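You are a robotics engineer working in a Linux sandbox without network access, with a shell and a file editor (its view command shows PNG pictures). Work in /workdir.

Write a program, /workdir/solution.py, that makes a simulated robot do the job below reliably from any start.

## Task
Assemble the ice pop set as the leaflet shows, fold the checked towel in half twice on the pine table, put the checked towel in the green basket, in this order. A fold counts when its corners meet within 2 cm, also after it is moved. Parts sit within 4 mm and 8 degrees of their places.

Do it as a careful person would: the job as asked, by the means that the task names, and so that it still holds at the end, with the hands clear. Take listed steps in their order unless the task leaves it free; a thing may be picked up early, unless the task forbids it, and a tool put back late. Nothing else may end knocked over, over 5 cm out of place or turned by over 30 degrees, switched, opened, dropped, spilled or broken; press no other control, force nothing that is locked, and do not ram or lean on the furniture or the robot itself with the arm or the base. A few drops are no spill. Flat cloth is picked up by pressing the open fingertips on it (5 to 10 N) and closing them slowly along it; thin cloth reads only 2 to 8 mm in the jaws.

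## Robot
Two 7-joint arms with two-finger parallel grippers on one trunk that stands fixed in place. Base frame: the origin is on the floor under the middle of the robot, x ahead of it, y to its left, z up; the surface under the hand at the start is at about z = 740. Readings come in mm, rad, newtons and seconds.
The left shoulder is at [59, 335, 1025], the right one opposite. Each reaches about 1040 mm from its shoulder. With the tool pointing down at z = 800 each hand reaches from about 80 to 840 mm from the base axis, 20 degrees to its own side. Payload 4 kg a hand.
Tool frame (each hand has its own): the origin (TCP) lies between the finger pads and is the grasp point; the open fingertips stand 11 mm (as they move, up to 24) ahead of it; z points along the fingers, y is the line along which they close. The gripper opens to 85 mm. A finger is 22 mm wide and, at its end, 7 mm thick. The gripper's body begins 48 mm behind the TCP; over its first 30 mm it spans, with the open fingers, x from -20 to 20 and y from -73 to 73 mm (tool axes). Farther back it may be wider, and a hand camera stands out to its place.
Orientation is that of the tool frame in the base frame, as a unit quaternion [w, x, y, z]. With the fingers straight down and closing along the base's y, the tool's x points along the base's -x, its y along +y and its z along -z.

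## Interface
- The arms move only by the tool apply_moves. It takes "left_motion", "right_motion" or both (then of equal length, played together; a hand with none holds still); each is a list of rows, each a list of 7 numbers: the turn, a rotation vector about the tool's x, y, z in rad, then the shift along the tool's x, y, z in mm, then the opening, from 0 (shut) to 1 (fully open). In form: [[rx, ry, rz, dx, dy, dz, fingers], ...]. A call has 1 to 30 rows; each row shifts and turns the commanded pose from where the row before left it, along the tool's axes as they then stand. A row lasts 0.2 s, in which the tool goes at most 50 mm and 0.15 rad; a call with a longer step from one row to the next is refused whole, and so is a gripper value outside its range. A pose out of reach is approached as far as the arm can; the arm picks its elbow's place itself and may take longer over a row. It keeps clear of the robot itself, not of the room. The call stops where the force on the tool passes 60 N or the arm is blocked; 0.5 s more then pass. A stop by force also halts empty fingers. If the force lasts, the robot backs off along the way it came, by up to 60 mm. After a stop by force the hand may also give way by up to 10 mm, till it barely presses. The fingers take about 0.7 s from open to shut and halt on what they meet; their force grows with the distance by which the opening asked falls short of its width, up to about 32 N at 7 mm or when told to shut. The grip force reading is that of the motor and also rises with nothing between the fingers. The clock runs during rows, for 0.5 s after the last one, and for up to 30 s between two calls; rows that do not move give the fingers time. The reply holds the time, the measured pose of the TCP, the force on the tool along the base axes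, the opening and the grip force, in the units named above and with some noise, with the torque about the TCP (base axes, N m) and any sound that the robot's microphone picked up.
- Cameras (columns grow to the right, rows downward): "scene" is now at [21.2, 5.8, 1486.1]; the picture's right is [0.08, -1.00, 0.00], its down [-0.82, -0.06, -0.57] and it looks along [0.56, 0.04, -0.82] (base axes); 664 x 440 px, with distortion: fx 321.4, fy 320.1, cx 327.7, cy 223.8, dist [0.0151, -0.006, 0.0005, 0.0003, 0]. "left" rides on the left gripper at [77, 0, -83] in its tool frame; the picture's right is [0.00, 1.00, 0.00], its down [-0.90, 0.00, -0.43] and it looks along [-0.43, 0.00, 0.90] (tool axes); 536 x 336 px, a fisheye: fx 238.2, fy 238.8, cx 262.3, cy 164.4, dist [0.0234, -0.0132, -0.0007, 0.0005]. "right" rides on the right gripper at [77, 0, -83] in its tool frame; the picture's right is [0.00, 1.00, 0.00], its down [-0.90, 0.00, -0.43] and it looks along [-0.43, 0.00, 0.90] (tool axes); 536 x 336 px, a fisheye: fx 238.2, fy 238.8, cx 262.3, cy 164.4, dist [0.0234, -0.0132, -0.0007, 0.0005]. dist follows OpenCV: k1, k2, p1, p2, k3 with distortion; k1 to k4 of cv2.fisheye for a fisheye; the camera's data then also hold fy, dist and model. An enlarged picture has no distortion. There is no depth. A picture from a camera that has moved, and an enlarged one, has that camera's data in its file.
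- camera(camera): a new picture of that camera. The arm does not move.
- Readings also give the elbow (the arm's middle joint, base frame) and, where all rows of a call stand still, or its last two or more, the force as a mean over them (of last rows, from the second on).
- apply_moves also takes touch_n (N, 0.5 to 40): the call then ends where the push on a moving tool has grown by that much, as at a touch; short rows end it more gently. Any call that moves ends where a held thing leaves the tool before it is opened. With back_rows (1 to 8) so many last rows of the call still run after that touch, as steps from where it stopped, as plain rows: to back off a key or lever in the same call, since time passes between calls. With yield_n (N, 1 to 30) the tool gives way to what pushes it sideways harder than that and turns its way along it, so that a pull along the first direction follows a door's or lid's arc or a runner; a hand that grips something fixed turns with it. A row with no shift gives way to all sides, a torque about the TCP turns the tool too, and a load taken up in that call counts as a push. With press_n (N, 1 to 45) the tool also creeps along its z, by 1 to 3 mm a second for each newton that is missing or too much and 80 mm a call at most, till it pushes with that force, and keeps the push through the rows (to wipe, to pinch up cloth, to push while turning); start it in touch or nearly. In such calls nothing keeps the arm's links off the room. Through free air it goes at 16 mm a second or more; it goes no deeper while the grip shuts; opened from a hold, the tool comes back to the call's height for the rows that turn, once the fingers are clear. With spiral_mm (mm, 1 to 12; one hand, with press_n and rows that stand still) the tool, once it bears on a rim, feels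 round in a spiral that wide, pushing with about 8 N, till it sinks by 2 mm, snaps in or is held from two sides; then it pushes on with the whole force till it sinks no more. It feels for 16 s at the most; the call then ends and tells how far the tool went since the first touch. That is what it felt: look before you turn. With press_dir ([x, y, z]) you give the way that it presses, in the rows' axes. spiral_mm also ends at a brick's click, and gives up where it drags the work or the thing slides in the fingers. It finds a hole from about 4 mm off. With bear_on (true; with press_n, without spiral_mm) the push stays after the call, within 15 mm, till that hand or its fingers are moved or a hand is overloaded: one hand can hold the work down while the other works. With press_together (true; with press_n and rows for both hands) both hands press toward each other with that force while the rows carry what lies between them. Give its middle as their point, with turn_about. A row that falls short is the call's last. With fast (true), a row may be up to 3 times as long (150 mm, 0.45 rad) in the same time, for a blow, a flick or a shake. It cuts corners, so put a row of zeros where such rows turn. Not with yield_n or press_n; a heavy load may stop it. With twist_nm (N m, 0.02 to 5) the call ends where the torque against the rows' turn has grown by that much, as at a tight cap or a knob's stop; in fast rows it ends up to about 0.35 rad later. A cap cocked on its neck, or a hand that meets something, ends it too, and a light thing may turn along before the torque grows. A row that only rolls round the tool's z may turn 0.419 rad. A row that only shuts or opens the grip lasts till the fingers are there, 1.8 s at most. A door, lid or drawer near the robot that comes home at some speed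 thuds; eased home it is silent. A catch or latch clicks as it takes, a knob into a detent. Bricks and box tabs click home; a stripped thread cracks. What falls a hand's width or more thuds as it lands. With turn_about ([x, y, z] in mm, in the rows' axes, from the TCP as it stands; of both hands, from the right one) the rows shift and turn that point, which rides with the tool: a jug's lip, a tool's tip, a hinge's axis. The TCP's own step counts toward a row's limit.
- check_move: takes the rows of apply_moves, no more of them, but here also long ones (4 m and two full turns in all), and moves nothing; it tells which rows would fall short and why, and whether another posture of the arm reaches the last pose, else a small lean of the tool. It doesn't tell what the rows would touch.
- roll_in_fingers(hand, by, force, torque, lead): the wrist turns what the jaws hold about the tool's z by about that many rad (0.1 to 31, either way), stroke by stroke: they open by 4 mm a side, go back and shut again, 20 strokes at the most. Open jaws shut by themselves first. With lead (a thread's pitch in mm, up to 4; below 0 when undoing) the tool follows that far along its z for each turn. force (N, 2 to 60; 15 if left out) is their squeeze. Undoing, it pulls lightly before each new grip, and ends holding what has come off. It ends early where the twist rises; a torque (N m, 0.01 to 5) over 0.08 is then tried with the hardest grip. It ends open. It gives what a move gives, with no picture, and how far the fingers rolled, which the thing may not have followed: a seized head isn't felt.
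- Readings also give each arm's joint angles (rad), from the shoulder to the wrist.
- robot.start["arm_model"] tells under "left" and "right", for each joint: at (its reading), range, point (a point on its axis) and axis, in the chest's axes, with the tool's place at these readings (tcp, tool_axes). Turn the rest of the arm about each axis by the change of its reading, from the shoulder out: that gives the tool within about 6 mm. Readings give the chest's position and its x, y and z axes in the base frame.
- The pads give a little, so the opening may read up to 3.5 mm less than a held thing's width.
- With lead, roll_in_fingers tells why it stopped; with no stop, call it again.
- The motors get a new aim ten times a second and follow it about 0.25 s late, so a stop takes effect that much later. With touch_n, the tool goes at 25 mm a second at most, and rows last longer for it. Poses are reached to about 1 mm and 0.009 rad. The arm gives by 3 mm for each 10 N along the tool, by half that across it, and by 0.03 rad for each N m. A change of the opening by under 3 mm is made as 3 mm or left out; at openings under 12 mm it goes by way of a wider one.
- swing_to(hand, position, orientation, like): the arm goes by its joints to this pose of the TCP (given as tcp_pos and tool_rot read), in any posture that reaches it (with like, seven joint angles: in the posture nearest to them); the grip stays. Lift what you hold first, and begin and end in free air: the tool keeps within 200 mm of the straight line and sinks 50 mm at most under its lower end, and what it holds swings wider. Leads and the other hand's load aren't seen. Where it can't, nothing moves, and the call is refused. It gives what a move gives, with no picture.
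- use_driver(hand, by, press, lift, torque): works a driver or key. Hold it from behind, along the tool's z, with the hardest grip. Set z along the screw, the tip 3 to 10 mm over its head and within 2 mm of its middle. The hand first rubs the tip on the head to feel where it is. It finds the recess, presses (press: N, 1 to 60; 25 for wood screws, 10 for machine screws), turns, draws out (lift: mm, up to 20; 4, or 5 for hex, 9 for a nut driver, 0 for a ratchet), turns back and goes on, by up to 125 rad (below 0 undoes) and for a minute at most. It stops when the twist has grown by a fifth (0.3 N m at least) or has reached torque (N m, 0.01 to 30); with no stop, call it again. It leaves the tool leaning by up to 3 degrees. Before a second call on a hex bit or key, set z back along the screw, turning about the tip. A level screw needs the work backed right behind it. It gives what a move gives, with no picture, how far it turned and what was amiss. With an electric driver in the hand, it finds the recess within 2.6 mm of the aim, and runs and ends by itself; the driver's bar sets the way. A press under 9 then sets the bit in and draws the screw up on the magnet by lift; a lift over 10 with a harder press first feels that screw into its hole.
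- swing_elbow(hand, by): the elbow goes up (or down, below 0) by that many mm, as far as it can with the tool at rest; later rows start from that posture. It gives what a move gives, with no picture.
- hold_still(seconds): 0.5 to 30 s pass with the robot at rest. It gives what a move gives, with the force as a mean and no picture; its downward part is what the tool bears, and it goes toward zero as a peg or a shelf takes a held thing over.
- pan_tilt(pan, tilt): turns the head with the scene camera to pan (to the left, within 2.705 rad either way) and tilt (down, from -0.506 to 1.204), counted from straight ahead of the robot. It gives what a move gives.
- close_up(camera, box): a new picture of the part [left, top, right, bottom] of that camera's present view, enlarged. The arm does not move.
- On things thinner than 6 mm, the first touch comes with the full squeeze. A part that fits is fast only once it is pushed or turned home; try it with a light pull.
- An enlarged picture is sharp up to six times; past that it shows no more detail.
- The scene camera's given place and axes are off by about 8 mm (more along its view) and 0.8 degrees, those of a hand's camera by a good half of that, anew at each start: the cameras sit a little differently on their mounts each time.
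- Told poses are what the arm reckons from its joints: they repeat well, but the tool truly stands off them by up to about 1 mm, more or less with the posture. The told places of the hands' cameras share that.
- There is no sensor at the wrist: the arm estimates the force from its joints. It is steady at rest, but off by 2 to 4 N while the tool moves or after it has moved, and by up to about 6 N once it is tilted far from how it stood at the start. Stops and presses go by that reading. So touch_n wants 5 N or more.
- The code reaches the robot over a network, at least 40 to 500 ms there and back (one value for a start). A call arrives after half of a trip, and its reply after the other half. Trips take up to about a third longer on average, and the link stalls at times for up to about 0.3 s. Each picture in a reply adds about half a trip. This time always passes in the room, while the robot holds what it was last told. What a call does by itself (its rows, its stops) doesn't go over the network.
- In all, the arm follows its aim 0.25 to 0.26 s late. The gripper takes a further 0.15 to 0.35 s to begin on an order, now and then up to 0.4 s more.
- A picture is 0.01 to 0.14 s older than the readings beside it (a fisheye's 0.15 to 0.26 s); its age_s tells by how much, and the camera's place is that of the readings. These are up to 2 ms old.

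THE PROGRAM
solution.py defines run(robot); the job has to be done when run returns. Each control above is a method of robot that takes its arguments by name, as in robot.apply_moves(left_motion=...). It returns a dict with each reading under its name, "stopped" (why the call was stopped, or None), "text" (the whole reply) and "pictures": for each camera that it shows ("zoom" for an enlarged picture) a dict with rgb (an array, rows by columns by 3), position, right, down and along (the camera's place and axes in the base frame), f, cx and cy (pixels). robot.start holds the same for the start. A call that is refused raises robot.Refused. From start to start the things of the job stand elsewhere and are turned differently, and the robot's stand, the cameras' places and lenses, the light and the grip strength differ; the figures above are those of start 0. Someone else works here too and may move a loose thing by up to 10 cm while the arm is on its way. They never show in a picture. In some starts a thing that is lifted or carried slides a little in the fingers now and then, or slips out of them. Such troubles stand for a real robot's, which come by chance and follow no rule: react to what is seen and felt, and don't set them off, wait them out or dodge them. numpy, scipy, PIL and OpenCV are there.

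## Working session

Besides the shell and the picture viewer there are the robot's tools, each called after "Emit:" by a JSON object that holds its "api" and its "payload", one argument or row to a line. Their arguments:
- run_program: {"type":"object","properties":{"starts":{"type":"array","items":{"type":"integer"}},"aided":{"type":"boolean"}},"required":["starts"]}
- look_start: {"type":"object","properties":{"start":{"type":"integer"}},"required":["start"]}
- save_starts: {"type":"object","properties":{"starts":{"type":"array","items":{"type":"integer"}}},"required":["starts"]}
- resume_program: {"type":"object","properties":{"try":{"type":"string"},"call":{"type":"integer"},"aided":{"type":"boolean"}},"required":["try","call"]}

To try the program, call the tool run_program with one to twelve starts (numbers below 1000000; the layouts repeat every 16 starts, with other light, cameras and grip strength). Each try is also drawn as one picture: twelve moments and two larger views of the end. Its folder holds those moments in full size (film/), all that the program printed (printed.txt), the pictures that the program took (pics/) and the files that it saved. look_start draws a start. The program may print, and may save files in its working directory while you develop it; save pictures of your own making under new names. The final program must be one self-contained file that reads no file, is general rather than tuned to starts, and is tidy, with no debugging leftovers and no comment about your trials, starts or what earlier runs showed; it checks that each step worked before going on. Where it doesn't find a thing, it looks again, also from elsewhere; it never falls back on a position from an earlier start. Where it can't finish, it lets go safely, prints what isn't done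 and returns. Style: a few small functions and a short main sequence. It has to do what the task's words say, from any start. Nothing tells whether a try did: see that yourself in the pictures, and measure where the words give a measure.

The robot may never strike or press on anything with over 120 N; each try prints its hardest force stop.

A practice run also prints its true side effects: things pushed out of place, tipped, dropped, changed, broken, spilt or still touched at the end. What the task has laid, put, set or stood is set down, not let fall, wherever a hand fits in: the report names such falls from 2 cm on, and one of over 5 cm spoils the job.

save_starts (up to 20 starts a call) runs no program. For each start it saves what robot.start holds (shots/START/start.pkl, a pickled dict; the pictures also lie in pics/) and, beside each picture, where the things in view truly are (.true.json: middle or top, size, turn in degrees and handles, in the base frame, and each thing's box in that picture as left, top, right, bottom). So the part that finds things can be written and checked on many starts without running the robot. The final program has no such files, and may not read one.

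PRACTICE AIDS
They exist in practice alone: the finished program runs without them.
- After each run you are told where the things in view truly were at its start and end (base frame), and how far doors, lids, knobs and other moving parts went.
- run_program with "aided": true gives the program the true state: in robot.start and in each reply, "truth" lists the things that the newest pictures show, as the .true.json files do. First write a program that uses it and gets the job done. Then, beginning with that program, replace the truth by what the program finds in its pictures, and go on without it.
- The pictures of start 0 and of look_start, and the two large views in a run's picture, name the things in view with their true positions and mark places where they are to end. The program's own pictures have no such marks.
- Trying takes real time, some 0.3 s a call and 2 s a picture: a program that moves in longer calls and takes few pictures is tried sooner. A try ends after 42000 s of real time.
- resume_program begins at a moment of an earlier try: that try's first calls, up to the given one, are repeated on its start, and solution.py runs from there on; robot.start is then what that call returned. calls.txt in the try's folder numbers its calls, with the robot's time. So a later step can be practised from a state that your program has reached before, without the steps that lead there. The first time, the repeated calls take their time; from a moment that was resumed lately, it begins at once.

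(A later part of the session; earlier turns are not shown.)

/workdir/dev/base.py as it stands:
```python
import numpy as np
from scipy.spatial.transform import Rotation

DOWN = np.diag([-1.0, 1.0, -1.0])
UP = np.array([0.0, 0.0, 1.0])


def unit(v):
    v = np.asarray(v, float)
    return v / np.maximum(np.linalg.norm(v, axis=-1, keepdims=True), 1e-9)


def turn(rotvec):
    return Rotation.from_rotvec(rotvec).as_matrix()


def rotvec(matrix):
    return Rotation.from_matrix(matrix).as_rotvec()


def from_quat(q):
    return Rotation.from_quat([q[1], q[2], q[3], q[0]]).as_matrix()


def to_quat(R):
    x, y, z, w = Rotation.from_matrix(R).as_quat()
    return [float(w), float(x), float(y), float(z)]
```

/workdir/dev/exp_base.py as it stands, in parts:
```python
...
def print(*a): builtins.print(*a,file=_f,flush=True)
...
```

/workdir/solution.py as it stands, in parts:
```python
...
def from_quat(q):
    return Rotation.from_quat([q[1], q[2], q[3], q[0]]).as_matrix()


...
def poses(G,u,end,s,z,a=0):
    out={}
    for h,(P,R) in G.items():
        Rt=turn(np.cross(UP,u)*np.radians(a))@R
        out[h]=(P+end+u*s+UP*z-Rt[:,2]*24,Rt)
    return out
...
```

View /workdir/pics/m1.png

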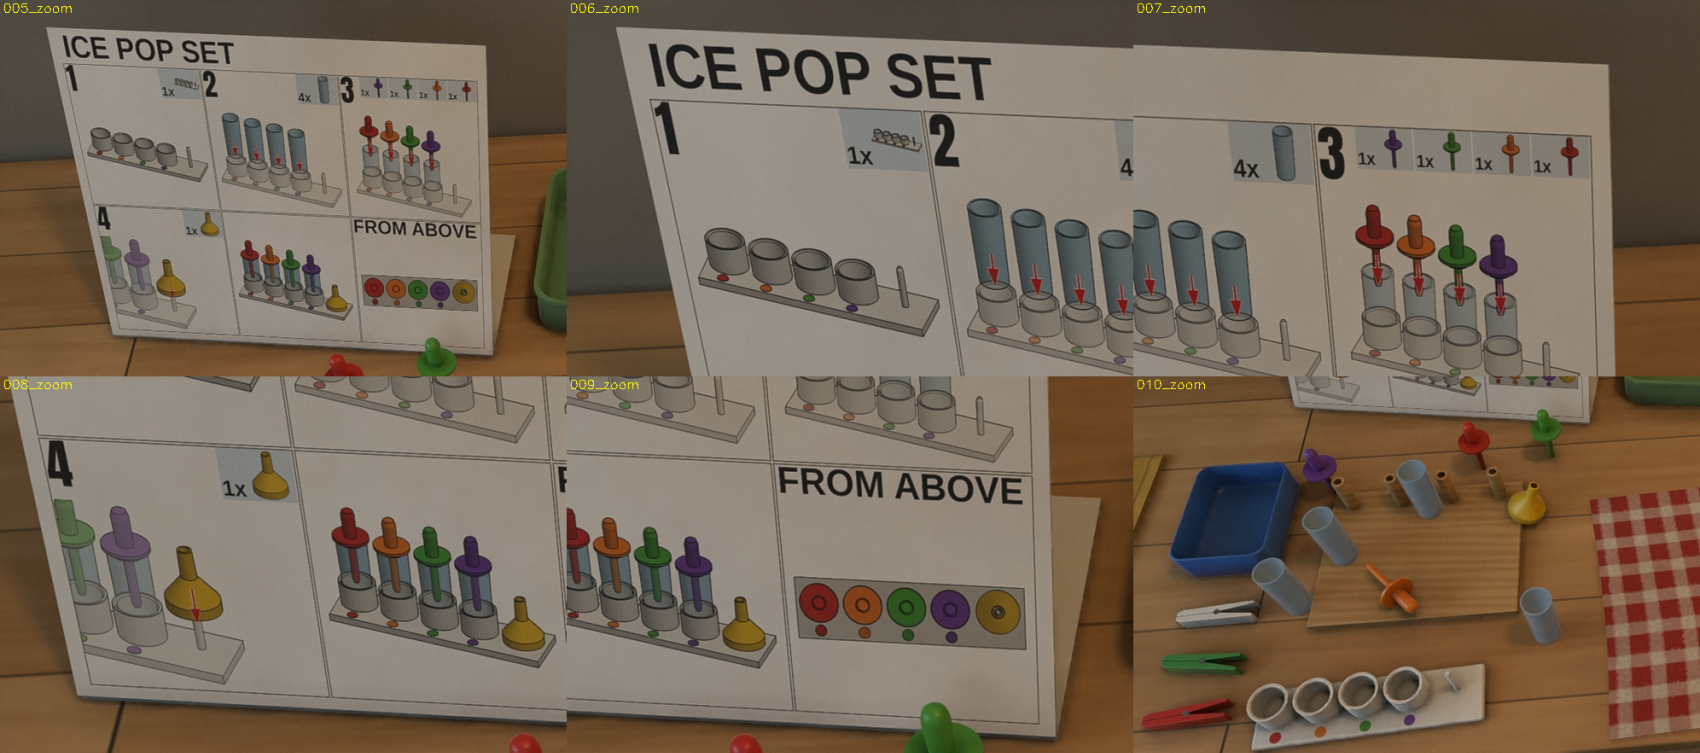

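View /workdir/pics/m2.png

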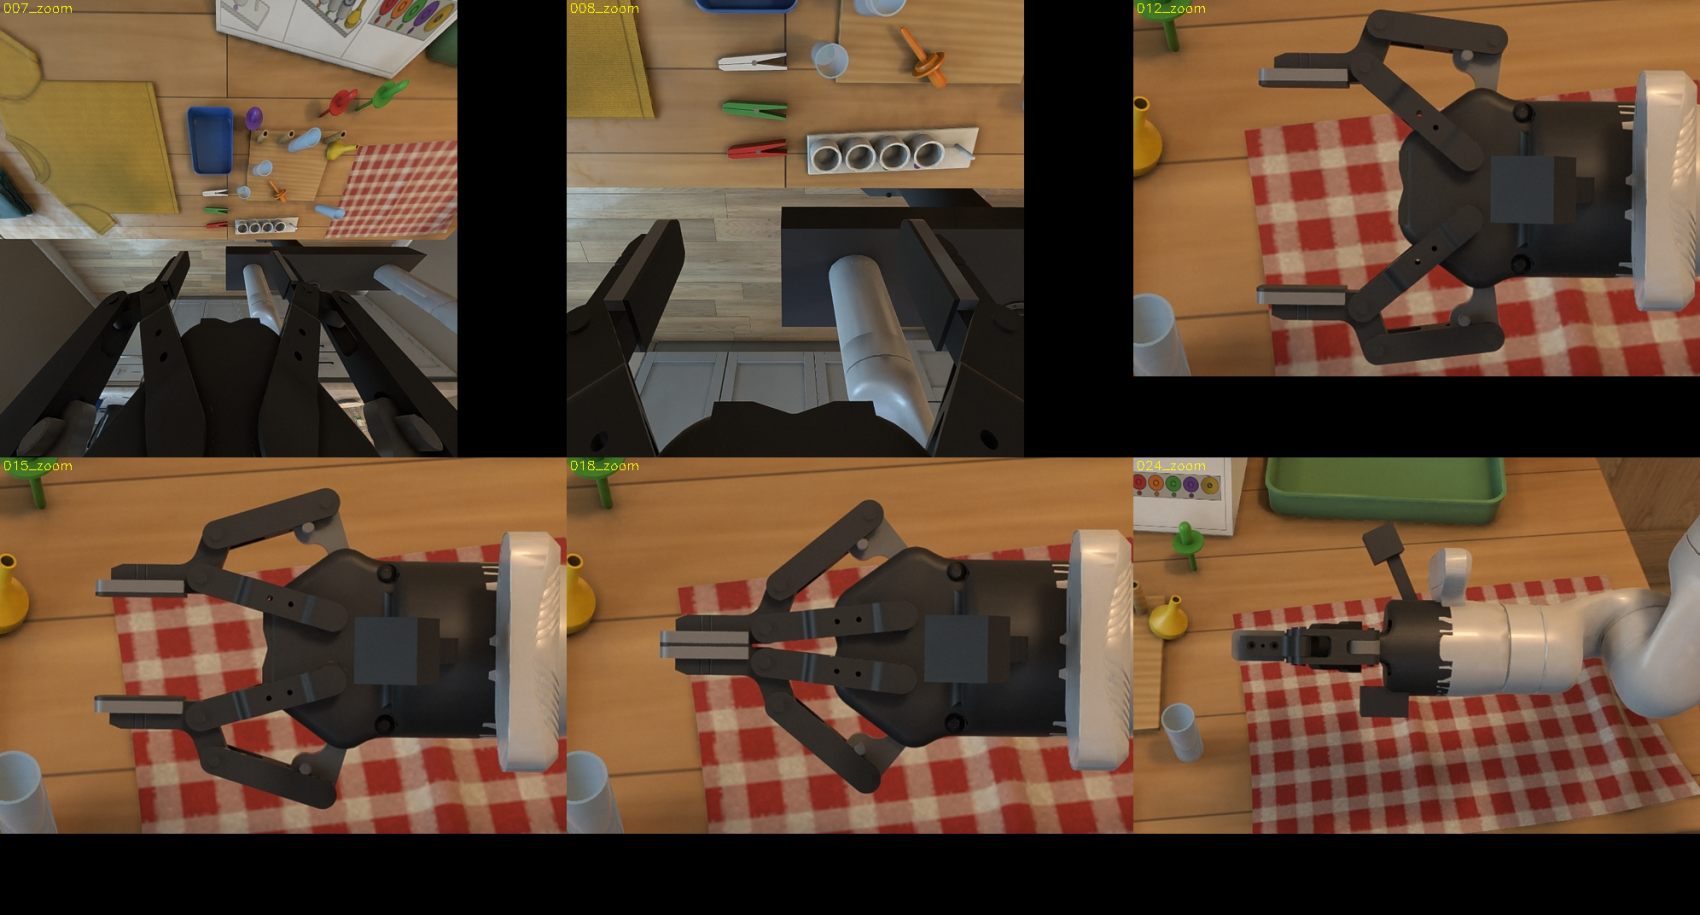

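```bash
cd /workdir; cat mk.sh last.sh tagpics.py; python3 - <<'E'
import pickle,numpy as np
np.set_printoptions(suppress=True,precision=3,linewidth=200)
for r in ['003_start1','008_start1']:
    L=pickle.load(open(f'runs/{r}/log.pkl','rb'))
    for e in L[:9]:
        p=e['pic']; print(e['cam'],e['box'],{k:(np.round(v,3) if k not in('model',) else v) for k,v in p.items() if k!='rgb'},p['rgb'].shape)
S=pickle.load(open('shots/0/start.pkl','rb'))
print(S.keys()); print({k:v for k,v in S['pictures']['left'].items() if k!='rgb'})
print(S['text'][:1500])
E
```

```text
#!/bin/bash
cd /workdir; cat dev/base.py dev/kin.py dev/exp_base.py "$@" > solution.py; python3 -m py_compile solution.py; date
#!/bin/bash
# last.sh N : show out.txt of last N runs
cd /workdir; date; for d in $(ls -d runs/* | tail -$1); do echo $d; cat $d/out.txt | sed "s/\.0,/,/g; s/\.0\]/]/g; s/'own_corners'://; s/'lies_open'/open/" | cut -c1-${2:-220}; done
import sys,pickle,cv2,numpy as np
out,nc,tags=sys.argv[1],int(sys.argv[2]),sys.argv[3].split(',')
ims=[]
for d in sys.argv[4:]:
    L=pickle.load(open(d+'/log.pkl','rb'))
    for t in tags:
        e=[e for e in L if e['tag']==t]
        W=1680//nc;H=int(W*.72)
        im=np.zeros((H,W,3),np.uint8)
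        if e:
            a=e[0]['pic']['rgb'][:,:,::-1]; s=min(W/a.shape[1],H/a.shape[0]); a=cv2.resize(a,None,fx=s,fy=s,interpolation=cv2.INTER_AREA)[:H,:W]; im[:a.shape[0],:a.shape[1]]=a
        cv2.putText(im,d.split('start')[1]+' '+t,(3,14),0,0.5,(0,255,255),1); ims.append(im)
while len(ims)%nc: ims.append(ims[0]*0)
cv2.imwrite(out,np.vstack([np.hstack(ims[i:i+nc]) for i in range(0,len(ims),nc)]))
scene None {'position': array([  19.6,   -7.4, 1484.5]), 'right': array([-0.098, -0.995,  0.   ]), 'down': array([-0.832,  0.082, -0.549]), 'along': array([ 0.546, -0.054, -0.836]), 'f': np.float64(339.8), 'cx': np.float64(327.7), 'cy': np.float64(223.8), 'fy': np.float64(338.5), 'dist': array([ 0.015, -0.006,  0.   ,  0.   ,  0.   ]), 'model': 'radial', 'age_s': np.float64(0.082)} (440, 664, 3)
left None {'position': array([ 477.1,  450.6, 1131.7]), 'right': array([ 0.001, -1.   , -0.001]), 'down': array([-0.902, -0.001,  0.433]), 'along': array([-0.433,  0.   , -0.902]), 'f': np.float64(238.2), 'cx': np.float64(262.3), 'cy': np.float64(164.4), 'fy': np.float64(238.8), 'dist': array([ 0.023, -0.013, -0.001,  0.   ]), 'model': 'fisheye', 'age_s': np.float64(0.225)} (336, 536, 3)
left [0, 0, 536, 336] {'position': array([ 477.1,  450.5, 1131.7]), 'right': array([ 0.001, -1.   , -0.001]), 'down': array([-0.901, -0.001,  0.433]), 'along': array([-0.433,  0.   , -0.901]), 'f': np.float64(125.0), 'cx': np.float64(267.8), 'cy': np.float64(267.8), 'age_s': np.float64(0.256)} (536, 536, 3)
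left [130, 60, 400, 336] {'position': array([ 477.1,  450.5, 1131.7]), 'right': array([ 0.001, -1.   , -0.001]), 'down': array([-0.901, -0.001,  0.433]), 'along': array([-0.433,  0.001, -0.901]), 'f': np.float64(339.1), 'cx': np.float64(260.8), 'cy': np.float64(186.3), 'age_s': np.float64(0.23)} (536, 536, 3)
scene [np.float64(255.71676607989616), np.float64(175.77259116326664), np.float64(399.71676607989616), np.float64(271.7725911632666)] {'position': array([  19.6,   -7.4, 1484.5]), 'right': array([-0.098, -0.995,  0.   ]), 'down': array([-0.832,  0.082, -0.549]), 'along': array([ 0.546, -0.054, -0.836]), 'f': np.float64(1553.6), 'cx': np.float64(332.1), 'cy': np.float64(220.2), 'age_s': np.float64(0.097)} (441, 664, 3)
right None {'position': array([ 281.3,  -56.9, 1081.3]), 'right': array([ 0.831, -0.082,  0.55 ]), 'down': array([ 0.452, -0.478, -0.753]), 'along': array([ 0.324,  0.875, -0.36 ]), 'f': np.float64(238.2), 'cx': np.float64(262.3), 'cy': np.float64(164.4), 'fy': np.float64(238.8), 'dist': array([ 0.023, -0.013, -0.001,  0.   ]), 'model': 'fisheye', 'age_s': np.float64(0.235)} (336, 536, 3)
scene [np.float64(255.71676607989616), np.float64(175.77259116326664), np.float64(399.71676607989616), np.float64(271.7725911632666)] {'position': array([  19.6,   -7.4, 1484.5]), 'right': array([-0.098, -0.995,  0.   ]), 'down': array([-0.832,  0.082, -0.549]), 'along': array([ 0.546, -0.054, -0.836]), 'f': np.float64(1553.6), 'cx': np.float64(332.1), 'cy': np.float64(220.2), 'age_s': np.float64(0.092)} (441, 664, 3)
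right None {'position': array([ 280.8,  -55.7, 1080.1]), 'right': array([ 0.831, -0.082,  0.55 ]), 'down': array([ 0.452, -0.478, -0.753]), 'along': array([ 0.325,  0.874, -0.36 ]), 'f': np.float64(238.2), 'cx': np.float64(262.3), 'cy': np.float64(164.4), 'fy': np.float64(238.8), 'dist': array([ 0.023, -0.013, -0.001,  0.   ]), 'model': 'fisheye', 'age_s': np.float64(0.206)} (336, 536, 3)
scene [np.float64(255.71676607989616), np.float64(175.77259116326664), np.float64(399.71676607989616), np.float64(271.7725911632666)] {'position': array([  19.6,   -7.4, 1484.5]), 'right': array([-0.098, -0.995,  0.   ]), 'down': array([-0.832,  0.082, -0.549]), 'along': array([ 0.546, -0.054, -0.836]), 'f': np.float64(1553.6), 'cx': np.float64(332.1), 'cy': np.float64(220.2), 'age_s': np.float64(0.08)} (441, 664, 3)
scene [254.151 162.597 514.048 334.128] {'position': array([  19.6,   -7.4, 1484.5]), 'right': array([-0.098, -0.995,  0.   ]), 'down': array([-0.832,  0.082, -0.549]), 'along': array([ 0.546, -0.054, -0.836]), 'f': np.float64(871.1), 'cx': np.float64(188.3), 'cy': np.float64(157.3), 'age_s': np.float64(0.094)} (441, 664, 3)
right [150, 40, 380, 270] {'position': array([ 573. , -174.4,  849.2]), 'right': array([ 0.048, -0.999, -0.001]), 'down': array([-0.903, -0.044,  0.428]), 'along': array([-0.428, -0.02 , -0.904]), 'f': np.float64(463.8), 'cx': np.float64(260.3), 'cy': np.float64(293.6), 'age_s': np.float64(0.223)} (536, 536, 3)
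scene [243.039 108.882 517.094 289.758] {'position': array([  19.6,   -7.5, 1484.5]), 'right': array([-0.098, -0.995,  0.   ]), 'down': array([-0.832,  0.082, -0.549]), 'along': array([ 0.546, -0.054, -0.836]), 'f': np.float64(825.3), 'cx': np.float64(205.6), 'cy': np.float64(279.7), 'age_s': np.float64(0.091)} (441, 664, 3)
scene [291.994 167.681 458.306 277.448] {'position': array([  19.6,   -7.5, 1484.5]), 'right': array([-0.098, -0.995,  0.   ]), 'down': array([-0.832,  0.082, -0.549]), 'along': array([ 0.546, -0.054, -0.836]), 'f': np.float64(1359.4), 'cx': np.float64(142.8), 'cy': np.float64(225.4), 'age_s': np.float64(0.111)} (441, 664, 3)
scene [411.256 176.417 550.377 268.237] {'position': array([  19.6,   -7.4, 1484.5]), 'right': array([-0.098, -0.995,  0.   ]), 'down': array([-0.832,  0.082, -0.549]), 'along': array([ 0.546, -0.054, -0.836]), 'f': np.float64(1626.6), 'cx': np.float64(-397.8), 'cy': np.float64(227.4), 'age_s': np.float64(0.08)} (441, 664, 3)
right [150, 40, 380, 270] {'position': array([ 493.1, -614.1,  735.6]), 'right': array([ 0.   , -0.005, -1.   ]), 'down': array([-1.   , -0.003, -0.   ]), 'along': array([-0.003,  1.   , -0.005]), 'f': np.float64(463.8), 'cx': np.float64(260.3), 'cy': np.float64(293.6), 'age_s': np.float64(0.229)} (536, 536, 3)
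right [150, 40, 380, 270] {'position': array([ 493.1, -614.3,  743.1]), 'right': array([-0.   , -0.005, -1.   ]), 'down': array([-1.   , -0.004,  0.   ]), 'along': array([-0.004,  1.   , -0.005]), 'f': np.float64(463.8), 'cx': np.float64(260.3), 'cy': np.float64(293.6), 'age_s': np.float64(0.229)} (536, 536, 3)
scene [290.863  98.16  573.195 284.499] {'position': array([  19.6,   -7.5, 1484.5]), 'right': array([-0.098, -0.995,  0.   ]), 'down': array([-0.832,  0.082, -0.549]), 'along': array([ 0.546, -0.054, -0.836]), 'f': np.float64(801.6), 'cx': np.float64(87.7), 'cy': np.float64(296.8), 'age_s': np.float64(0.098)} (441, 664, 3)
scene [283.586  93.685 420.081 183.771] {'position': array([  19.6,   -7.4, 1484.5]), 'right': array([-0.098, -0.995,  0.   ]), 'down': array([-0.832,  0.082, -0.549]), 'along': array([ 0.546, -0.054, -0.836]), 'f': np.float64(1654.4), 'cx': np.float64(214.6), 'cy': np.float64(635.1), 'age_s': np.float64(0.091)} (441, 664, 3)
dict_keys(['stopped', 'text', 'time_s', 'left_tcp_pos', 'left_tool_rot', 'left_ft_force', 'left_moment', 'left_gripper_width', 'left_grip_force', 'left_joint angles', 'left_elbow', 'right_tcp_pos', 'right_tool_rot', 'right_ft_force', 'right_moment', 'right_gripper_width', 'right_grip_force', 'right_joint angles', 'right_elbow', 'chest position', 'chest axes', 'head pan, tilt', 'pictures', 'arm_model'])
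{'position': array([ 407.3,  574.6, 1091.4]), 'right': array([-0.009,  1.   , -0.003]), 'down': array([0.902, 0.009, 0.431]), 'along': array([ 0.431,  0.001, -0.902]), 'f': 238.2, 'cx': 262.3, 'cy': 164.4, 'fy': 238.8, 'dist': array([ 0.023, -0.013, -0.001,  0.001]), 'model': 'fisheye', 'age_s': 0.208}
time_s: 0.0
left_tcp_pos: [484.8, 575.3, 1009.2]
left_tool_rot: [0.002, -0.005, 1.0, -0.002]
left_ft_force: [0.0, 0.0, 0.0]
left_moment: [0.0, 0.0, 0.0]
left_gripper_width: 85.1
left_grip_force: 0.0
left_joint angles: [-0.199, 0.487, 0.531, 1.391, -0.251, 1.33, -2.412]
left_elbow: [254.1, 376.0, 1395.1]
right_tcp_pos: [376.0, 18.4, 989.4]
right_tool_rot: [0.0, 0.0, 1.0, 0.001]
right_ft_force: [0.0, 0.0, 0.0]
right_moment: [0.0, 0.0, 0.0]
right_gripper_width: 85.1
right_grip_force: 0.1
right_joint angles: [0.792, 0.431, -0.058, 1.494, 0.024, 1.216, 2.288]
right_elbow: [187.1, -209.0, 1407.0]
chest position: [0.2, -0.1, 1025.0]
chest axes: [[1.0, 0.0004, 0.0], [-0.0004, 1.0, 0.0], [0.0, 0.0, 1.0]]
head pan, tilt: [0.075, 0.969]
```

```bash
cd /workdir; python3 - <<'E'
import json
for s in range(16):
    T={}
    for c in ['scene','left','right']:
        for t in json.load(open(f'shots/{s}/pics/000_{c}.true.json'))['things']:
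            T[(t['name'],tuple(t.get('centre',t.get('top',[0]))))]=t
    out=[]
    for (n,c),t in T.items():
        if 'mold' in n or 'stick' in n or 'funnel' in n or 'rack' in n:
            nm={'ice pop mold':'M','ice pop rack':'RACK','small yellow funnel':'F'}.get(n,n[0])
            out.append(f"{nm}({c[0]:.0f},{c[1]:.0f},{c[2]:.0f}"+(f" t{t['tilt']}" if t['tilt'] else '')+(f" y{t['yaw']:.0f}" if nm=='RACK' else '')+')')
    print(s,' '.join(out))
print(set(n for n,c in T))
E
```

```text
0 RACK(349,328,765 y-87) M(440,379,790) r(599,382,784) M(541,519,781 t34) o(619,504,784) M(565,309,790) g(642,214,784) M(572,192,756 t89) p(404,508,784) F(485,279,776)
1 RACK(307,303,765 y-87) M(440,407,780) r(627,205,784) M(498,361,790) o(438,292,769 t90) M(558,265,790) g(640,114,784) M(378,116,780) p(600,392,784) F(550,136,772 t21)
2 RACK(406,126,765 y-92) M(750,244,780) r(552,25,784) M(781,120,780) o(730,179,784) M(572,168,790) g(605,90,769 t90) M(719,-17,780) p(592,237,769 t90) F(501,329,766)
3 RACK(264,204,765 y-91) M(610,233,780) r(386,233,769 t90) M(460,287,790) o(584,325,784) M(378,27,780) g(498,216,769 t90) M(356,365,780) p(578,137,784) F(371,303,776)
4 RACK(359,257,765 y-74) M(476,132,790) r(622,189,798) M(545,140,790) o(622,313,798) M(459,251,790) g(684,250,784) M(651,34,780) p(694,158,784) F(489,313,776)
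5 RACK(314,304,765 y-96) M(686,149,780) r(547,361,769 t90) M(677,417,780) o(432,294,769 t90) M(446,413,780) g(400,118,784) M(670,266,780) p(477,220,769 t90) F(473,130,771 t16)
6 RACK(307,282,765 y-89) M(660,431,780) r(400,205,784) M(637,369,780) o(541,379,769 t90) M(423,451,790) g(640,244,784) M(505,160,780) p(534,296,769 t90) F(441,347,776)
7 RACK(326,301,765 y-89) M(448,324,790) r(516,288,769 t90) M(714,410,780) o(376,406,763 t114) M(594,150,780) g(543,382,769 t90) M(423,149,780) p(636,234,784) F(439,231,776)
8 RACK(378,357,765 y-85) M(556,310,790) r(602,394,769 t90) M(476,444,790) o(628,479,769 t90) M(616,107,757 t89) g(690,337,784) M(602,210,756 t89) p(515,216,784) F(481,367,776)
9 RACK(297,289,765 y-93) M(418,171,790) r(632,144,784) M(392,111,780) o(709,358,763 t115) M(420,368,790) g(509,204,769 t90) M(648,231,780) p(599,355,763 t114) F(412,257,776)
10 RACK(363,212,765 y-85) M(482,318,790) r(651,99,784) M(613,37,780) o(668,353,784) M(531,64,780) g(461,90,784) M(473,259,790) p(687,185,784) F(572,160,776)
11 RACK(276,319,765 y-93) M(463,409,790) r(587,152,784) M(386,354,790) o(389,417,769 t90) M(602,317,780) g(547,243,759 t90) M(466,174,780) p(565,393,784) F(382,258,776)
12 RACK(306,298,765 y-88) M(421,338,790) r(572,289,798) M(489,431,790) o(498,290,769 t90) M(550,207,790) g(634,385,784) M(366,401,773 t59) p(628,254,784) F(395,209,772 t17)
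13 RACK(319,228,765 y97) M(636,155,780) r(470,138,784) M(434,212,790) o(641,259,784) M(567,417,781 t37) g(418,389,759 t90) M(415,76,757 t88) p(612,322,784) F(413,287,776)
14 RACK(382,342,765 y-80) M(495,436,790) r(548,308,769 t90) M(736,290,780) o(691,430,784) M(489,345,790) g(679,215,784) M(540,166,780) p(616,428,798 t7) F(482,258,776)
15 RACK(414,252,765 y-112) M(690,59,780) r(538,172,769 t90) M(745,178,780) o(656,140,769 t90) M(599,159,790) g(586,84,784) M(467,67,780) p(736,350,784) F(540,291,776)
{'white clothespin', 'ice pop mold', 'green pop stick', 'pine table', 'drying board', 'green clothespin', 'ice pop rack', 'red pop stick', 'small yellow funnel', 'checked towel', 'orange pop stick', 'purple pop stick', 'towel basket'}
```

```bash
cd /workdir; df -h . | tail -1; python3 - <<'E'
import pickle,numpy as np
L=pickle.load(open('runs/008_start1/log.pkl','rb'))
e=L[1]; print(repr(e['state']['right_tool_rot']),repr(e['state']['right_tcp_pos']),e['pic']['position'].tolist(),e['pic']['along'].tolist())
print(e['state']['text'][-700:])
E
cat runs/008_start1/pics/000_left.json; ls runs/008_start1/pics | head -30; head -12 runs/008_start1/calls.txt | cut -c1-200
```

```text
/dev/vda        252G  1.8G   80G   3% /
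[-0.001, 1.0, 0.024, 0.001] [496.4, -177.9, 766.0] [573.0, -174.4, 849.2] [-0.4277, -0.0198, -0.9037]
left_gripper_width: 29.4
left_grip_force: 0.0
left_joint angles: [0.11, 0.136, 0.033, 1.873, -0.007, 1.133, -1.691]
left_elbow: [117.9, 328.9, 1441.9]
right_tcp_pos: [496.4, -177.9, 766.0]
right_tool_rot: [-0.001, 1.0, 0.024, 0.001]
right_ft_force: [0.4, 1.4, 7.6]
right_mean force: [0.82, 1.57, 7.53]
right_moment: [0.18, 0.02, 0.24]
right_gripper_width: 4.3
right_grip_force: 7.1
right_joint angles: [0.284, 0.745, -0.072, 1.798, 0.084, 0.599, -0.358]
right_elbow: [335.1, -255.0, 1334.1]
right joints allow a turn about the tool's z of: [3.665, -4.363]
chest position: [-0.1, 0.0, 1024.8]
chest axes: [[1.0, 0.0, 0.0001], [0.0, 1.0, -0.0001], [-0.0001, 0.0001, 1.0]]
head pan, tilt: [-0.098, 0.99]
{"position": [388.6, 280.1, 1108.5], "right": [-0.0006, 1.0, -0.0004], "down": [0.9021, 0.0006, 0.4315], "along": [0.4315, -0.0001, -0.9021], "f": 238.2, "cx": 262.3, "cy": 164.4, "fy": 238.8, "dist": [0.0234, -0.0132, -0.0007, 0.0005], "model": "fisheye", "age_s": 0.255}000_left.json
000_left.png
000_right.json
000_right.png
000_scene.json
000_scene.png
015_zoom.json
015_zoom.png
022_zoom.json
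022_zoom.png
024_zoom.json
024_zoom.png
031_zoom.json
031_zoom.png
038_zoom.json
038_zoom.png
042_zoom.json
042_zoom.png
044_zoom.json
044_zoom.png
047_zoom.json
047_zoom.png
051_zoom.json
051_zoom.png
055_zoom.json
055_zoom.png
1 6.6 s apply_moves
2 8.5 s apply_moves
3 10.1 s apply_moves
4 12.0 s apply_moves
5 20.2 s apply_moves
6 26.4 s apply_moves
7 27.9 s apply_moves
8 29.8 s apply_moves
9 33.0 s apply_moves
10 33.2 s close_up
11 36.3 s apply_moves
12 37.7 s apply_moves
```

```bash
cd /workdir; mkdir -p src; cat > src/a_base.py <<'E'
"""Assembles the ice pop set, folds the checked towel twice and lays it in the green basket.

Lengths are in mm, angles in rad and forces in N. A pose is a pair (position, rotation matrix).
"""
from dataclasses import dataclass, replace

import cv2
import numpy as np
from scipy import ndimage
from scipy.optimize import least_squares
from scipy.spatial.transform import Rotation

UP = np.array([0.0, 0.0, 1.0])
TABLE = 740.0


class Unfinished(Exception):
    """A step could not be done."""


# ---------------------------------------------------------------- geometry

def norm(v):
    return np.linalg.norm(v, axis=-1)


def unit(v):
    v = np.asarray(v, float)
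    return v / np.maximum(norm(v), 1e-9)[..., None]


def turn(rotation_vector):
    return Rotation.from_rotvec(rotation_vector).as_matrix()


def turn_of(matrix):
    return Rotation.from_matrix(matrix).as_rotvec()


def turn_onto(a, b):
    """The smallest rotation vector that takes the unit vector a to b."""
    return unit(np.cross(a, b)) * np.arctan2(norm(np.cross(a, b)), a @ b)


def heading(angle):
    angle = np.asarray(angle, float)
    return np.stack([np.cos(angle), np.sin(angle), 0 * angle], axis=-1)


def frame(z, y):
    """The rotation whose z axis is z and whose y axis is nearest to y."""
    z = unit(z)
    x = unit(np.cross(y, z))
    return np.stack(np.broadcast_arrays(x, np.cross(z, x), z), axis=-1)


def shifted(pose, by):
    return pose[0] + by, pose[1]


def backed(pose, by):
    """The pose drawn back along the fingers."""
    return pose[0] - by * pose[1][..., 2], pose[1]
E
cat > src/b_kin.py <<'E'


# ---------------------------------------------------------------- the arms

UPPER_ARM, FOREARM, WRIST_TO_TCP = 420.8, 314.4, 309.5
JOINT_LOW = np.array([-3.05, -2.2, -3.05, 0.035, -3.05, -2.04, -3.05])
JOINT_HIGH = np.array([3.05, 2.2, 3.05, 2.53, 3.05, 2.04, 3.05])
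SIDE = {"left": 1.0, "right": -1.0}
FULL_OPENING = 85.0
CAMERA_ON_HAND = np.array([77.0, 0.0, -83.0])


def posture(hand, p, R):
    """Joint angles with the elbow up for N tool poses, and the room left to their limits."""
    p, R, side = np.reshape(p, (-1, 3)), np.reshape(R, (-1, 3, 3)), SIDE[hand]
    reach = p - WRIST_TO_TCP * R[:, :, 2] - [60.0, 335.0 * side, 1025.0]
    length, way = norm(reach)[:, None], unit(reach)
    along = np.clip((UPPER_ARM**2 - FOREARM**2 + length**2) / (2 * length * UPPER_ARM), -1, 1)
    upper = way * along + unit(UP - way * way[:, 2:]) * np.sqrt(1 - along**2)
    angles, link = [], np.tile(np.eye(3), (len(p), 1, 1))
    for limb in (upper, unit(reach - UPPER_ARM * upper), R[:, :, 2]):
        x, y, z = np.einsum("nji,nj->in", link, limb)
        angles += [np.arctan2(y, x), np.arccos(np.clip(z, -1, 1))]
        link = link @ Rotation.from_euler("ZY", np.column_stack(angles[-2:])).as_matrix()
    roll = np.einsum("nji,nj->ni", link, -R[:, :, 0])
    q = np.column_stack(angles + [np.arctan2(roll[:, 1], roll[:, 0])])
    q *= [-side, 1, side, 1, side, 1, side]
    room = np.minimum(q - JOINT_LOW, JOINT_HIGH - q).min(axis=1)
    return q, np.minimum(room, (UPPER_ARM + FOREARM - 6 - length[:, 0]) / 60)


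def fingertip(opening):
    """How far the fingertips stand ahead of the TCP."""
    return np.sqrt(57.15**2 - (opening / 2 - 6) ** 2) - 33


def between(a, b, step=45.0, extra_roll=0.0):
    """Poses one row apart on the straight way from a to b; the fingers swing and roll evenly."""
    swing = turn_onto(a[1][:, 2], b[1][:, 2])
    roll = turn_of((turn(swing) @ a[1]).T @ b[1])[2] + extra_roll
    rows = int(max(norm(b[0] - a[0]) / step, np.hypot(norm(swing), roll) / 0.14)) + 1
    return [(a[0] + (b[0] - a[0]) * t, turn(swing * t) @ a[1] @ turn(UP * roll * t))
            for t in np.arange(1, rows + 1) / rows]


def viewpoint(eye, target, azimuth):
    """The tool pose that puts the hand's camera at eye, on that side of the hand, facing target."""
    R = frame(np.subtract(target, eye), -np.cross(UP, heading(azimuth))) @ turn([0, 0.2, 0])
    return eye - R @ CAMERA_ON_HAND, R
E
cat > src/c_rig.py <<'E'


# ---------------------------------------------------------------- moving and looking

class View:
    """An undistorted picture with its camera, whose told place can be corrected."""

    def __init__(self, camera, picture, mount, error):
        self.camera, self.mount, self.rgb = camera, mount, picture["rgb"]
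        self.f, self.centre = picture["f"], np.array([picture["cx"], picture["cy"]])
        self.told_eye = np.array(picture["position"], float)
        self.told_axes = np.column_stack([picture[k] for k in ("right", "down", "along")])
        self.size = np.array(self.rgb.shape[1::-1])
        self.correct(error)

    def correct(self, error):
        self.eye = self.told_eye + self.mount @ error[:3]
        self.axes = turn(self.mount @ error[3:]) @ self.told_axes

    def project(self, points):
        local = (points - self.eye) @ self.axes
        return self.centre + self.f * local[..., :2] / np.maximum(local[..., 2:], 1.0)

    def rays(self, pixels):
        flat = (pixels - self.centre) / self.f
        return unit(np.concatenate([flat, np.ones_like(flat[..., :1])], axis=-1) @ self.axes.T)

    def on_level(self, pixels, z):
        rays = self.rays(pixels)
        return self.eye + rays * ((z - self.eye[2]) / rays[..., 2])[..., None]

    def shows(self, points, border=1):
        pixels = self.project(points)
        return ((pixels > border) & (pixels < self.size - 1 - border)).all(axis=-1)

    def read(self, image, points):
        return sample(image, self.project(points))


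def sample(image, pixels):
    """The image's values at these pixel positions, interpolated."""
    flat = pixels.reshape(-1, 2).astype(np.float32)
    padded = np.zeros((len(flat) // 1024 + 1, 1024, 2), np.float32)
    padded.reshape(-1, 2)[:len(flat)] = flat
    values = cv2.remap(image, padded, None, cv2.INTER_LINEAR, borderMode=cv2.BORDER_CONSTANT)
    values = values.reshape(-1, *image.shape[2:])[:len(flat)]
    return values.reshape(pixels.shape[:-1] + image.shape[2:])


class Rig:
    """The robot, with the poses last asked of its hands and the errors of its cameras."""

    def __init__(self, robot):
        self.robot, self.state = robot, robot.start
        self.aim = {hand: self.pose(hand) for hand in SIDE}
        self.opening = {hand: FULL_OPENING for hand in SIDE}
        self.lens = dict(robot.start["pictures"])
        self.error = {camera: np.zeros(6) for camera in self.lens}

    def call(self, control, **arguments):
        reply = getattr(self.robot, control)(**arguments)
        if "left_tcp_pos" in reply:
            self.state = reply
        return reply

    def pose(self, hand):
        w, x, y, z = self.state[hand + "_tool_rot"]
        return np.array(self.state[hand + "_tcp_pos"]), Rotation.from_quat([x, y, z, w]).as_matrix()

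    def width(self, hand):
        return self.state[hand + "_gripper_width"]

    def force(self, hand):
        return np.array(self.state[hand + "_ft_force"])

    def rows(self, hand, way, openings=None):
        rows, (p0, R0) = [], self.aim[hand]
        for (p, R), opening in zip(way, openings or [self.opening[hand]] * len(way)):
            rows.append([*map(float, turn_of(R0.T @ R)), *map(float, R0.T @ (p - p0)),
                         float(opening) / FULL_OPENING])
            p0, R0 = p, R
        return rows

    def follow(self, ways, openings=None, **options):
        """Plays one row for each pose in ways, a list for each hand. False if that was cut short."""
        rows = {hand: self.rows(hand, way, openings) for hand, way in ways.items()}
        for first in range(0, len(next(iter(rows.values()))), 30):
            motions = {hand + "_motion": rows[hand][first:first + 30] for hand in ways}
            reply = self.call("apply_moves", **motions, **options)
            for hand in ways:
                self.opening[hand] = motions[hand + "_motion"][-1][6] * FULL_OPENING
            if reply["stopped"] or "out of reach" in reply["text"]:
                self.aim.update({hand: self.pose(hand) for hand in ways})
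                return False
        self.aim.update({hand: way[-1] for hand, way in ways.items()})
        return True

    def route(self, hand, poses, step=45.0):
        stops = [self.aim[hand], *poses]
        return [pose for a, b in zip(stops, stops[1:]) for pose in between(a, b, step)]

    def move(self, hand, *poses, step=45.0, **options):
        """Goes in straight lines through the poses."""
        way = self.route(hand, poses, step)
        return self.follow({hand: way + way[-1:]}, **options)

    def grip(self, hand, *openings):
        return self.follow({hand: [self.aim[hand]] * len(openings)}, list(openings))

    def reaches(self, hand, way):
        for stride in (len(way) // 30 + 1,):
            rows = self.rows(hand, way[::-stride][::-1])
            return "every row is in reach" in self.call("check_move", **{hand + "_motion": rows})["text"]

    def travel(self, hand, pose):
        """Goes to a pose in free air, rolling the way that the wrist allows."""
        joints = posture(hand, *pose)[0][0]
        now = self.state[hand + "_joint angles"]
        ways = [between(self.aim[hand], pose, extra_roll=k * 2 * np.pi) for k in (0, -1, 1)]
        ends = [np.unwrap([now[6], *posture(hand, *zip(*way))[0][:, 6]])[-1] for way in ways]
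        way = ways[np.argmin(np.abs(np.array(ends) - joints[6]))]
        if now[1] > -0.6 and now[5] > 0 and self.reaches(hand, way) and self.follow({hand: way + way[-1:]}):
            return
        x, y, z, w = map(float, Rotation.from_matrix(pose[1]).as_quat())
        self.call("swing_to", hand=hand, position=list(map(float, pose[0])),
                  orientation=[w, x, y, z], like=list(map(float, joints)))
        self.aim[hand] = pose

    def face_table(self):
        self.call("pan_tilt", pan=0.05, tilt=0.95)
        self.lens["scene"] = self.call("camera", camera="scene")["pictures"]["scene"]

    def look(self, camera, point, radius):
        """A picture from that camera, as it stands, of what lies within radius of point."""
        lens = self.lens[camera]
        eye = lens["position"]
        axes = np.column_stack([lens[k] for k in ("right", "down", "along")])
        mount = np.eye(3)
        if camera in SIDE:
            p, mount = self.pose(camera)
            eye, axes = p + mount @ CAMERA_ON_HAND, mount @ frame([-0.43, 0, 0.9], [-0.9, 0, -0.43])
        x, y, depth = (point - eye) @ axes
        depth = max(depth, 0.3 * np.hypot(x, y))
        corners = (np.array([[-1, -1], [1, -1], [1, 1], [-1, 1]]) * radius + [x, y]) / depth
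        if camera in SIDE:
            corners = unit(corners) * np.arctan(norm(corners))[:, None]
        u, v = (corners * lens["f"] + [lens["cx"], lens["cy"]]).T
        size = np.array(lens["rgb"].shape[1::-1])
        low = np.clip([max(u[0], u[3]), max(v[0], v[1])], 0, size - 24)
        high = np.clip([min(u[1], u[2]), min(v[2], v[3])], low + 24, size)
        reply = self.call("close_up", camera=camera, box=[*map(float, low), *map(float, high)])
        return View(camera, reply["pictures"]["zoom"], mount, self.error[camera])
E
cat > dev/hooks.py <<'E'


# ================= dev hooks
import pickle, builtins, traceback, time
np.set_printoptions(suppress=True,linewidth=200,precision=2)
_f=open('out.txt','w')
def say(*a): builtins.print(*a,file=_f,flush=True)
LOG=[]; TAG=['']; TRUTH=[None]; RIG=[None]
def tag(t): TAG[0]=t
def layout(robot):
    K=[484.8,465.7,514.6,473.3,460.3,419.4,445.2,427.5,491.6,540.1,535.4,480.1,493.4,537.8,430.1,483.1]
    return int(np.argmin(np.abs(np.array(K)-robot.start['left_tcp_pos'][0])))
_call=Rig.call
def _c(self,control,**k):
    RIG[0]=self
    try: r=_call(self,control,**k)
    except self.robot.Refused as e:
        say('REFUSED',control,str(e)[:200]); raise
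    if r.get('truth'): TRUTH[0]=r['truth']
    if control=='check_move':
        if 'every row is in reach' not in r['text']: say('  check:',r['text'][:230].replace('\n',' '))
    elif 'left_tcp_pos' in r:
        extra=[l for l in r['text'].split('\n') if l and not any(l.startswith(a) for a in ['time_s','left_','right_','chest','head']) and 'allow a turn' not in l]
        hs=[h for h in SIDE if h+'_motion' in k or k.get('hand')==h]
        for h in hs:
            if VERBOSE or extra or control!='apply_moves':
                say(f"  {r['time_s']:.1f}",TAG[0],control[:5],h[0],np.round(r[h+'_tcp_pos'],1),'F',r[h+'_ft_force'],'w',r[h+'_gripper_width'],r[h+'_grip_force'],'q',np.round(r[h+'_joint angles'],1),' '.join(extra)[:160])
    return r
Rig.call=_c
VERBOSE=False
_look=Rig.look
def _l(self,camera,point,radius):
    v=_look(self,camera,point,radius)
    LOG.append(dict(tag=TAG[0],camera=camera,point=np.array(point),radius=radius,png=cv2.imencode('.png',v.rgb)[1],f=v.f,centre=v.centre,eye=v.told_eye,axes=v.told_axes,mount=v.mount,error=self.error[camera].copy(),
        hands={h:(*self.pose(h),self.width(h)) for h in SIDE},elbows={h:self.state[h+'_elbow'] for h in SIDE},t=self.state['time_s'],truth=TRUTH[0]))
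    return v
Rig.look=_l
def run(robot):
    TRUTH[0]=robot.start.get('truth')
    try: job(robot)
    except Exception: say(traceback.format_exc()); builtins.print('EXC')
    pickle.dump(LOG,open('log.pkl','wb'))
E
cat > mk.sh <<'E'
#!/bin/bash
# mk.sh EXPERIMENT : src/*.py + dev hooks + experiment (defines job(robot))
cd /workdir; cat src/[a-y]_*.py dev/hooks.py "$@" > solution.py; python3 -m py_compile solution.py; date
E
cat > dev/s1.py <<'E'
def job(robot):
    global VERBOSE; VERBOSE=True
    rig=Rig(robot); A=np.radians
    T=np.array([520.,280,750]); W=np.array([450.,-170,740])
    rig.face_table()
    OBS=viewpoint(np.array([400.,-400,1060]),np.array([480.,250,780]),A(-90))
    rig.travel('right',viewpoint(np.array([300.,-330,1130]),W,A(-150)))
    tag('cal'); rig.look('right',W,300)
    for eye,az in [((330,300,1130),150),((520,560,1130),90)]:
        rig.travel('left',viewpoint(np.array(eye,float),T,A(az))); tag('survey'); rig.look('left',T,330)
    tag('cal')
    for eye,az in [((450,-430,1130),-90),((620,-200,1130),0),((450,20,1130),90)]:
        rig.travel('right',viewpoint(np.array(eye,float),W,A(az))); rig.look('right',W,300)
    rig.travel('right',OBS)
    tag('survey'); rig.look('right',T,330); rig.look('scene',T,300)
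    tag('cal'); rig.look('scene',W,260); rig.look('right',np.array([450.,-30,740]),200)
    things=[t for t in robot.start['truth'] if any(k in t['name'] for k in('mold','stick','funnel','rack'))]
    def fine(cam):
        for i,t in enumerate(things):
            tag(f"fine{i}:{t['name']}"); rig.look(cam,np.array(t['centre']),140 if 'rack' in t['name'] else 62)
    fine('scene'); fine('right')
    for eye,az in [((660,300,1130),0),((520,20,1130),-90),((500,280,1180),-30)]:
        rig.travel('left',viewpoint(np.array(eye,float),T,A(az))); tag('survey'); rig.look('left',T,330)
    fine('left')
E
./mk.sh dev/s1.py
```

```text
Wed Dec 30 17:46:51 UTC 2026
```

Emit:
{"api": "run_program", "payload": {
  "starts": [0,7],
  "aided": true
}}

```text
start 0: the program ran to its end; ended at 45 s after 66 calls; force stops 0; side effects: none; picture: runs/009_start0/film.png
truly, at the start (base frame, mm): ice pop rack middle [349.0, 328.0, 765.0], turned -87.0 degrees; ice pop mold middle [440.0, 379.0, 790.0], turned 166.0 degrees; red pop stick middle [599.0, 382.0, 784.0], turned -156.0 degrees; ice pop mold middle [541.0, 519.0, 781.0], turned 151.0 degrees; orange pop stick middle [619.0, 504.0, 784.0], turned -91.0 degrees; ice pop mold middle [565.0, 309.0, 790.0], turned -104.0 degrees; green pop stick middle [642.0, 214.0, 784.0], turned 94.0 degrees; ice pop mold middle [572.0, 192.0, 756.0], turned 174.0 degrees; purple pop stick middle [404.0, 508.0, 784.0], turned -136.0 degrees; small yellow funnel middle [485.0, 279.0, 776.0], turned -14.0 degrees; checked towel middle [419.0, -76.0, 741.0], its own corners [[246.0, 158.0, 741.0], [285.0, -331.0, 744.0], [591.0, -312.0, 741.0], [560.0, 180.0, 741.0]], 98% lying open; pine table top [660.0, 555.0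, 740.0], turned 90.0 degrees; towel basket top [848.0, 31.0, 744.0], turned -93.0 degrees; blue tub middle [555.0, 596.0, 762.0], turned -90.0 degrees; white clothespin middle [430.0, 595.0, 748.0], turned -87.0 degrees; green clothespin middle [370.0, 595.0, 748.0], turned -95.0 degrees
truly, at the end (base frame, mm): ice pop rack middle [349.0, 328.0, 765.0], turned -87.0 degrees; ice pop mold middle [440.0, 379.0, 790.0], turned 166.0 degrees; red pop stick middle [599.0, 382.0, 784.0], turned -156.0 degrees; ice pop mold middle [541.0, 519.0, 781.0], turned 151.0 degrees; orange pop stick middle [619.0, 504.0, 784.0], turned -91.0 degrees; ice pop mold middle [565.0, 309.0, 790.0], turned -104.0 degrees; green pop stick middle [642.0, 214.0, 784.0], turned 94.0 degrees; ice pop mold middle [572.0, 192.0, 756.0], turned 174.0 degrees; purple pop stick middle [404.0, 508.0, 784.0], turned -136.0 degrees; small yellow funnel middle [485.0, 279.0, 776.0], turned -14.0 degrees; checked towel middle [419.0, -76.0, 741.0], its own corners [[246.0, 158.0, 741.0], [285.0, -331.0, 744.0], [591.0, -312.0, 741.0], [560.0, 180.0, 741.0]], 98% lying open; pine table top [660.0, 555.0, 740.0], turned 90.0 degrees; towel basket top [848.0, 31.0, 744.0], turned -93.0 degrees; drying board middle [500.0, 370.0, 771.0], turned -90.0 degrees; white clothespin middle [430.0, 595.0, 748.0], turned -87.0 degrees; blue tub middle [555.0, 596.0, 762.0], turned -90.0 degrees

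start 7: the program ran to its end; ended at 72 s after 65 calls; force stops 0; side effects: none; picture: runs/009_start7/film.png
truly, at the start (base frame, mm): ice pop rack middle [326.0, 301.0, 765.0], turned -89.0 degrees; ice pop mold middle [448.0, 324.0, 790.0], turned 123.0 degrees; red pop stick middle [516.0, 288.0, 769.0], turned 1.0 degrees; ice pop mold middle [714.0, 410.0, 780.0], turned 112.0 degrees; orange pop stick middle [376.0, 406.0, 763.0], turned -118.0 degrees; ice pop mold middle [594.0, 150.0, 780.0], turned 157.0 degrees; green pop stick middle [543.0, 382.0, 769.0], turned -25.0 degrees; ice pop mold middle [423.0, 149.0, 780.0], turned -29.0 degrees; purple pop stick middle [636.0, 234.0, 784.0], turned -21.0 degrees; small yellow funnel middle [439.0, 231.0, 776.0], turned 69.0 degrees; checked towel middle [434.0, -133.0, 741.0], its own corners [[278.0, 112.0, 741.0], [282.0, -378.0, 744.0], [589.0, -381.0, 741.0], [593.0, 112.0, 741.0]], 98% lying open; pine table top [660.0, 505.0, 740.0], turned 90.0 degrees; towel basket top [817.0, -65.0, 744.0], turned -107.0 degrees; drying board middle [500.0, 320.0, 771.0], turned -90.0 degrees; white clothespin middle [430.0, 545.0, 748.0], turned -87.0 degrees; green clothespin middle [370.0, 545.0, 748.0], turned -95.0 degrees
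truly, at the end (base frame, mm): ice pop rack middle [326.0, 301.0, 765.0], turned -89.0 degrees; ice pop mold middle [448.0, 324.0, 790.0], turned 123.0 degrees; red pop stick middle [516.0, 288.0, 769.0], turned 1.0 degrees; ice pop mold middle [714.0, 410.0, 780.0], turned 112.0 degrees; orange pop stick middle [376.0, 406.0, 763.0], turned -118.0 degrees; ice pop mold middle [594.0, 150.0, 780.0], turned 157.0 degrees; green pop stick middle [543.0, 382.0, 769.0], turned -25.0 degrees; ice pop mold middle [423.0, 149.0, 780.0], turned -29.0 degrees; purple pop stick middle [636.0, 234.0, 784.0], turned -21.0 degrees; small yellow funnel middle [439.0, 231.0, 776.0], turned 69.0 degrees; checked towel middle [434.0, -133.0, 741.0], its own corners [[278.0, 112.0, 741.0], [282.0, -378.0, 744.0], [589.0, -381.0, 741.0], [593.0, 112.0, 741.0]], 98% lying open; pine table top [660.0, 505.0, 740.0], turned 90.0 degrees; towel basket top [817.0, -65.0, 744.0], turned -107.0 degrees; drying board middle [500.0, 320.0, 771.0], turned -90.0 degrees; white clothespin middle [430.0, 545.0, 748.0], turned -87.0 degrees; blue tub middle [555.0, 545.0, 762.0], turned -90.0 degrees
```

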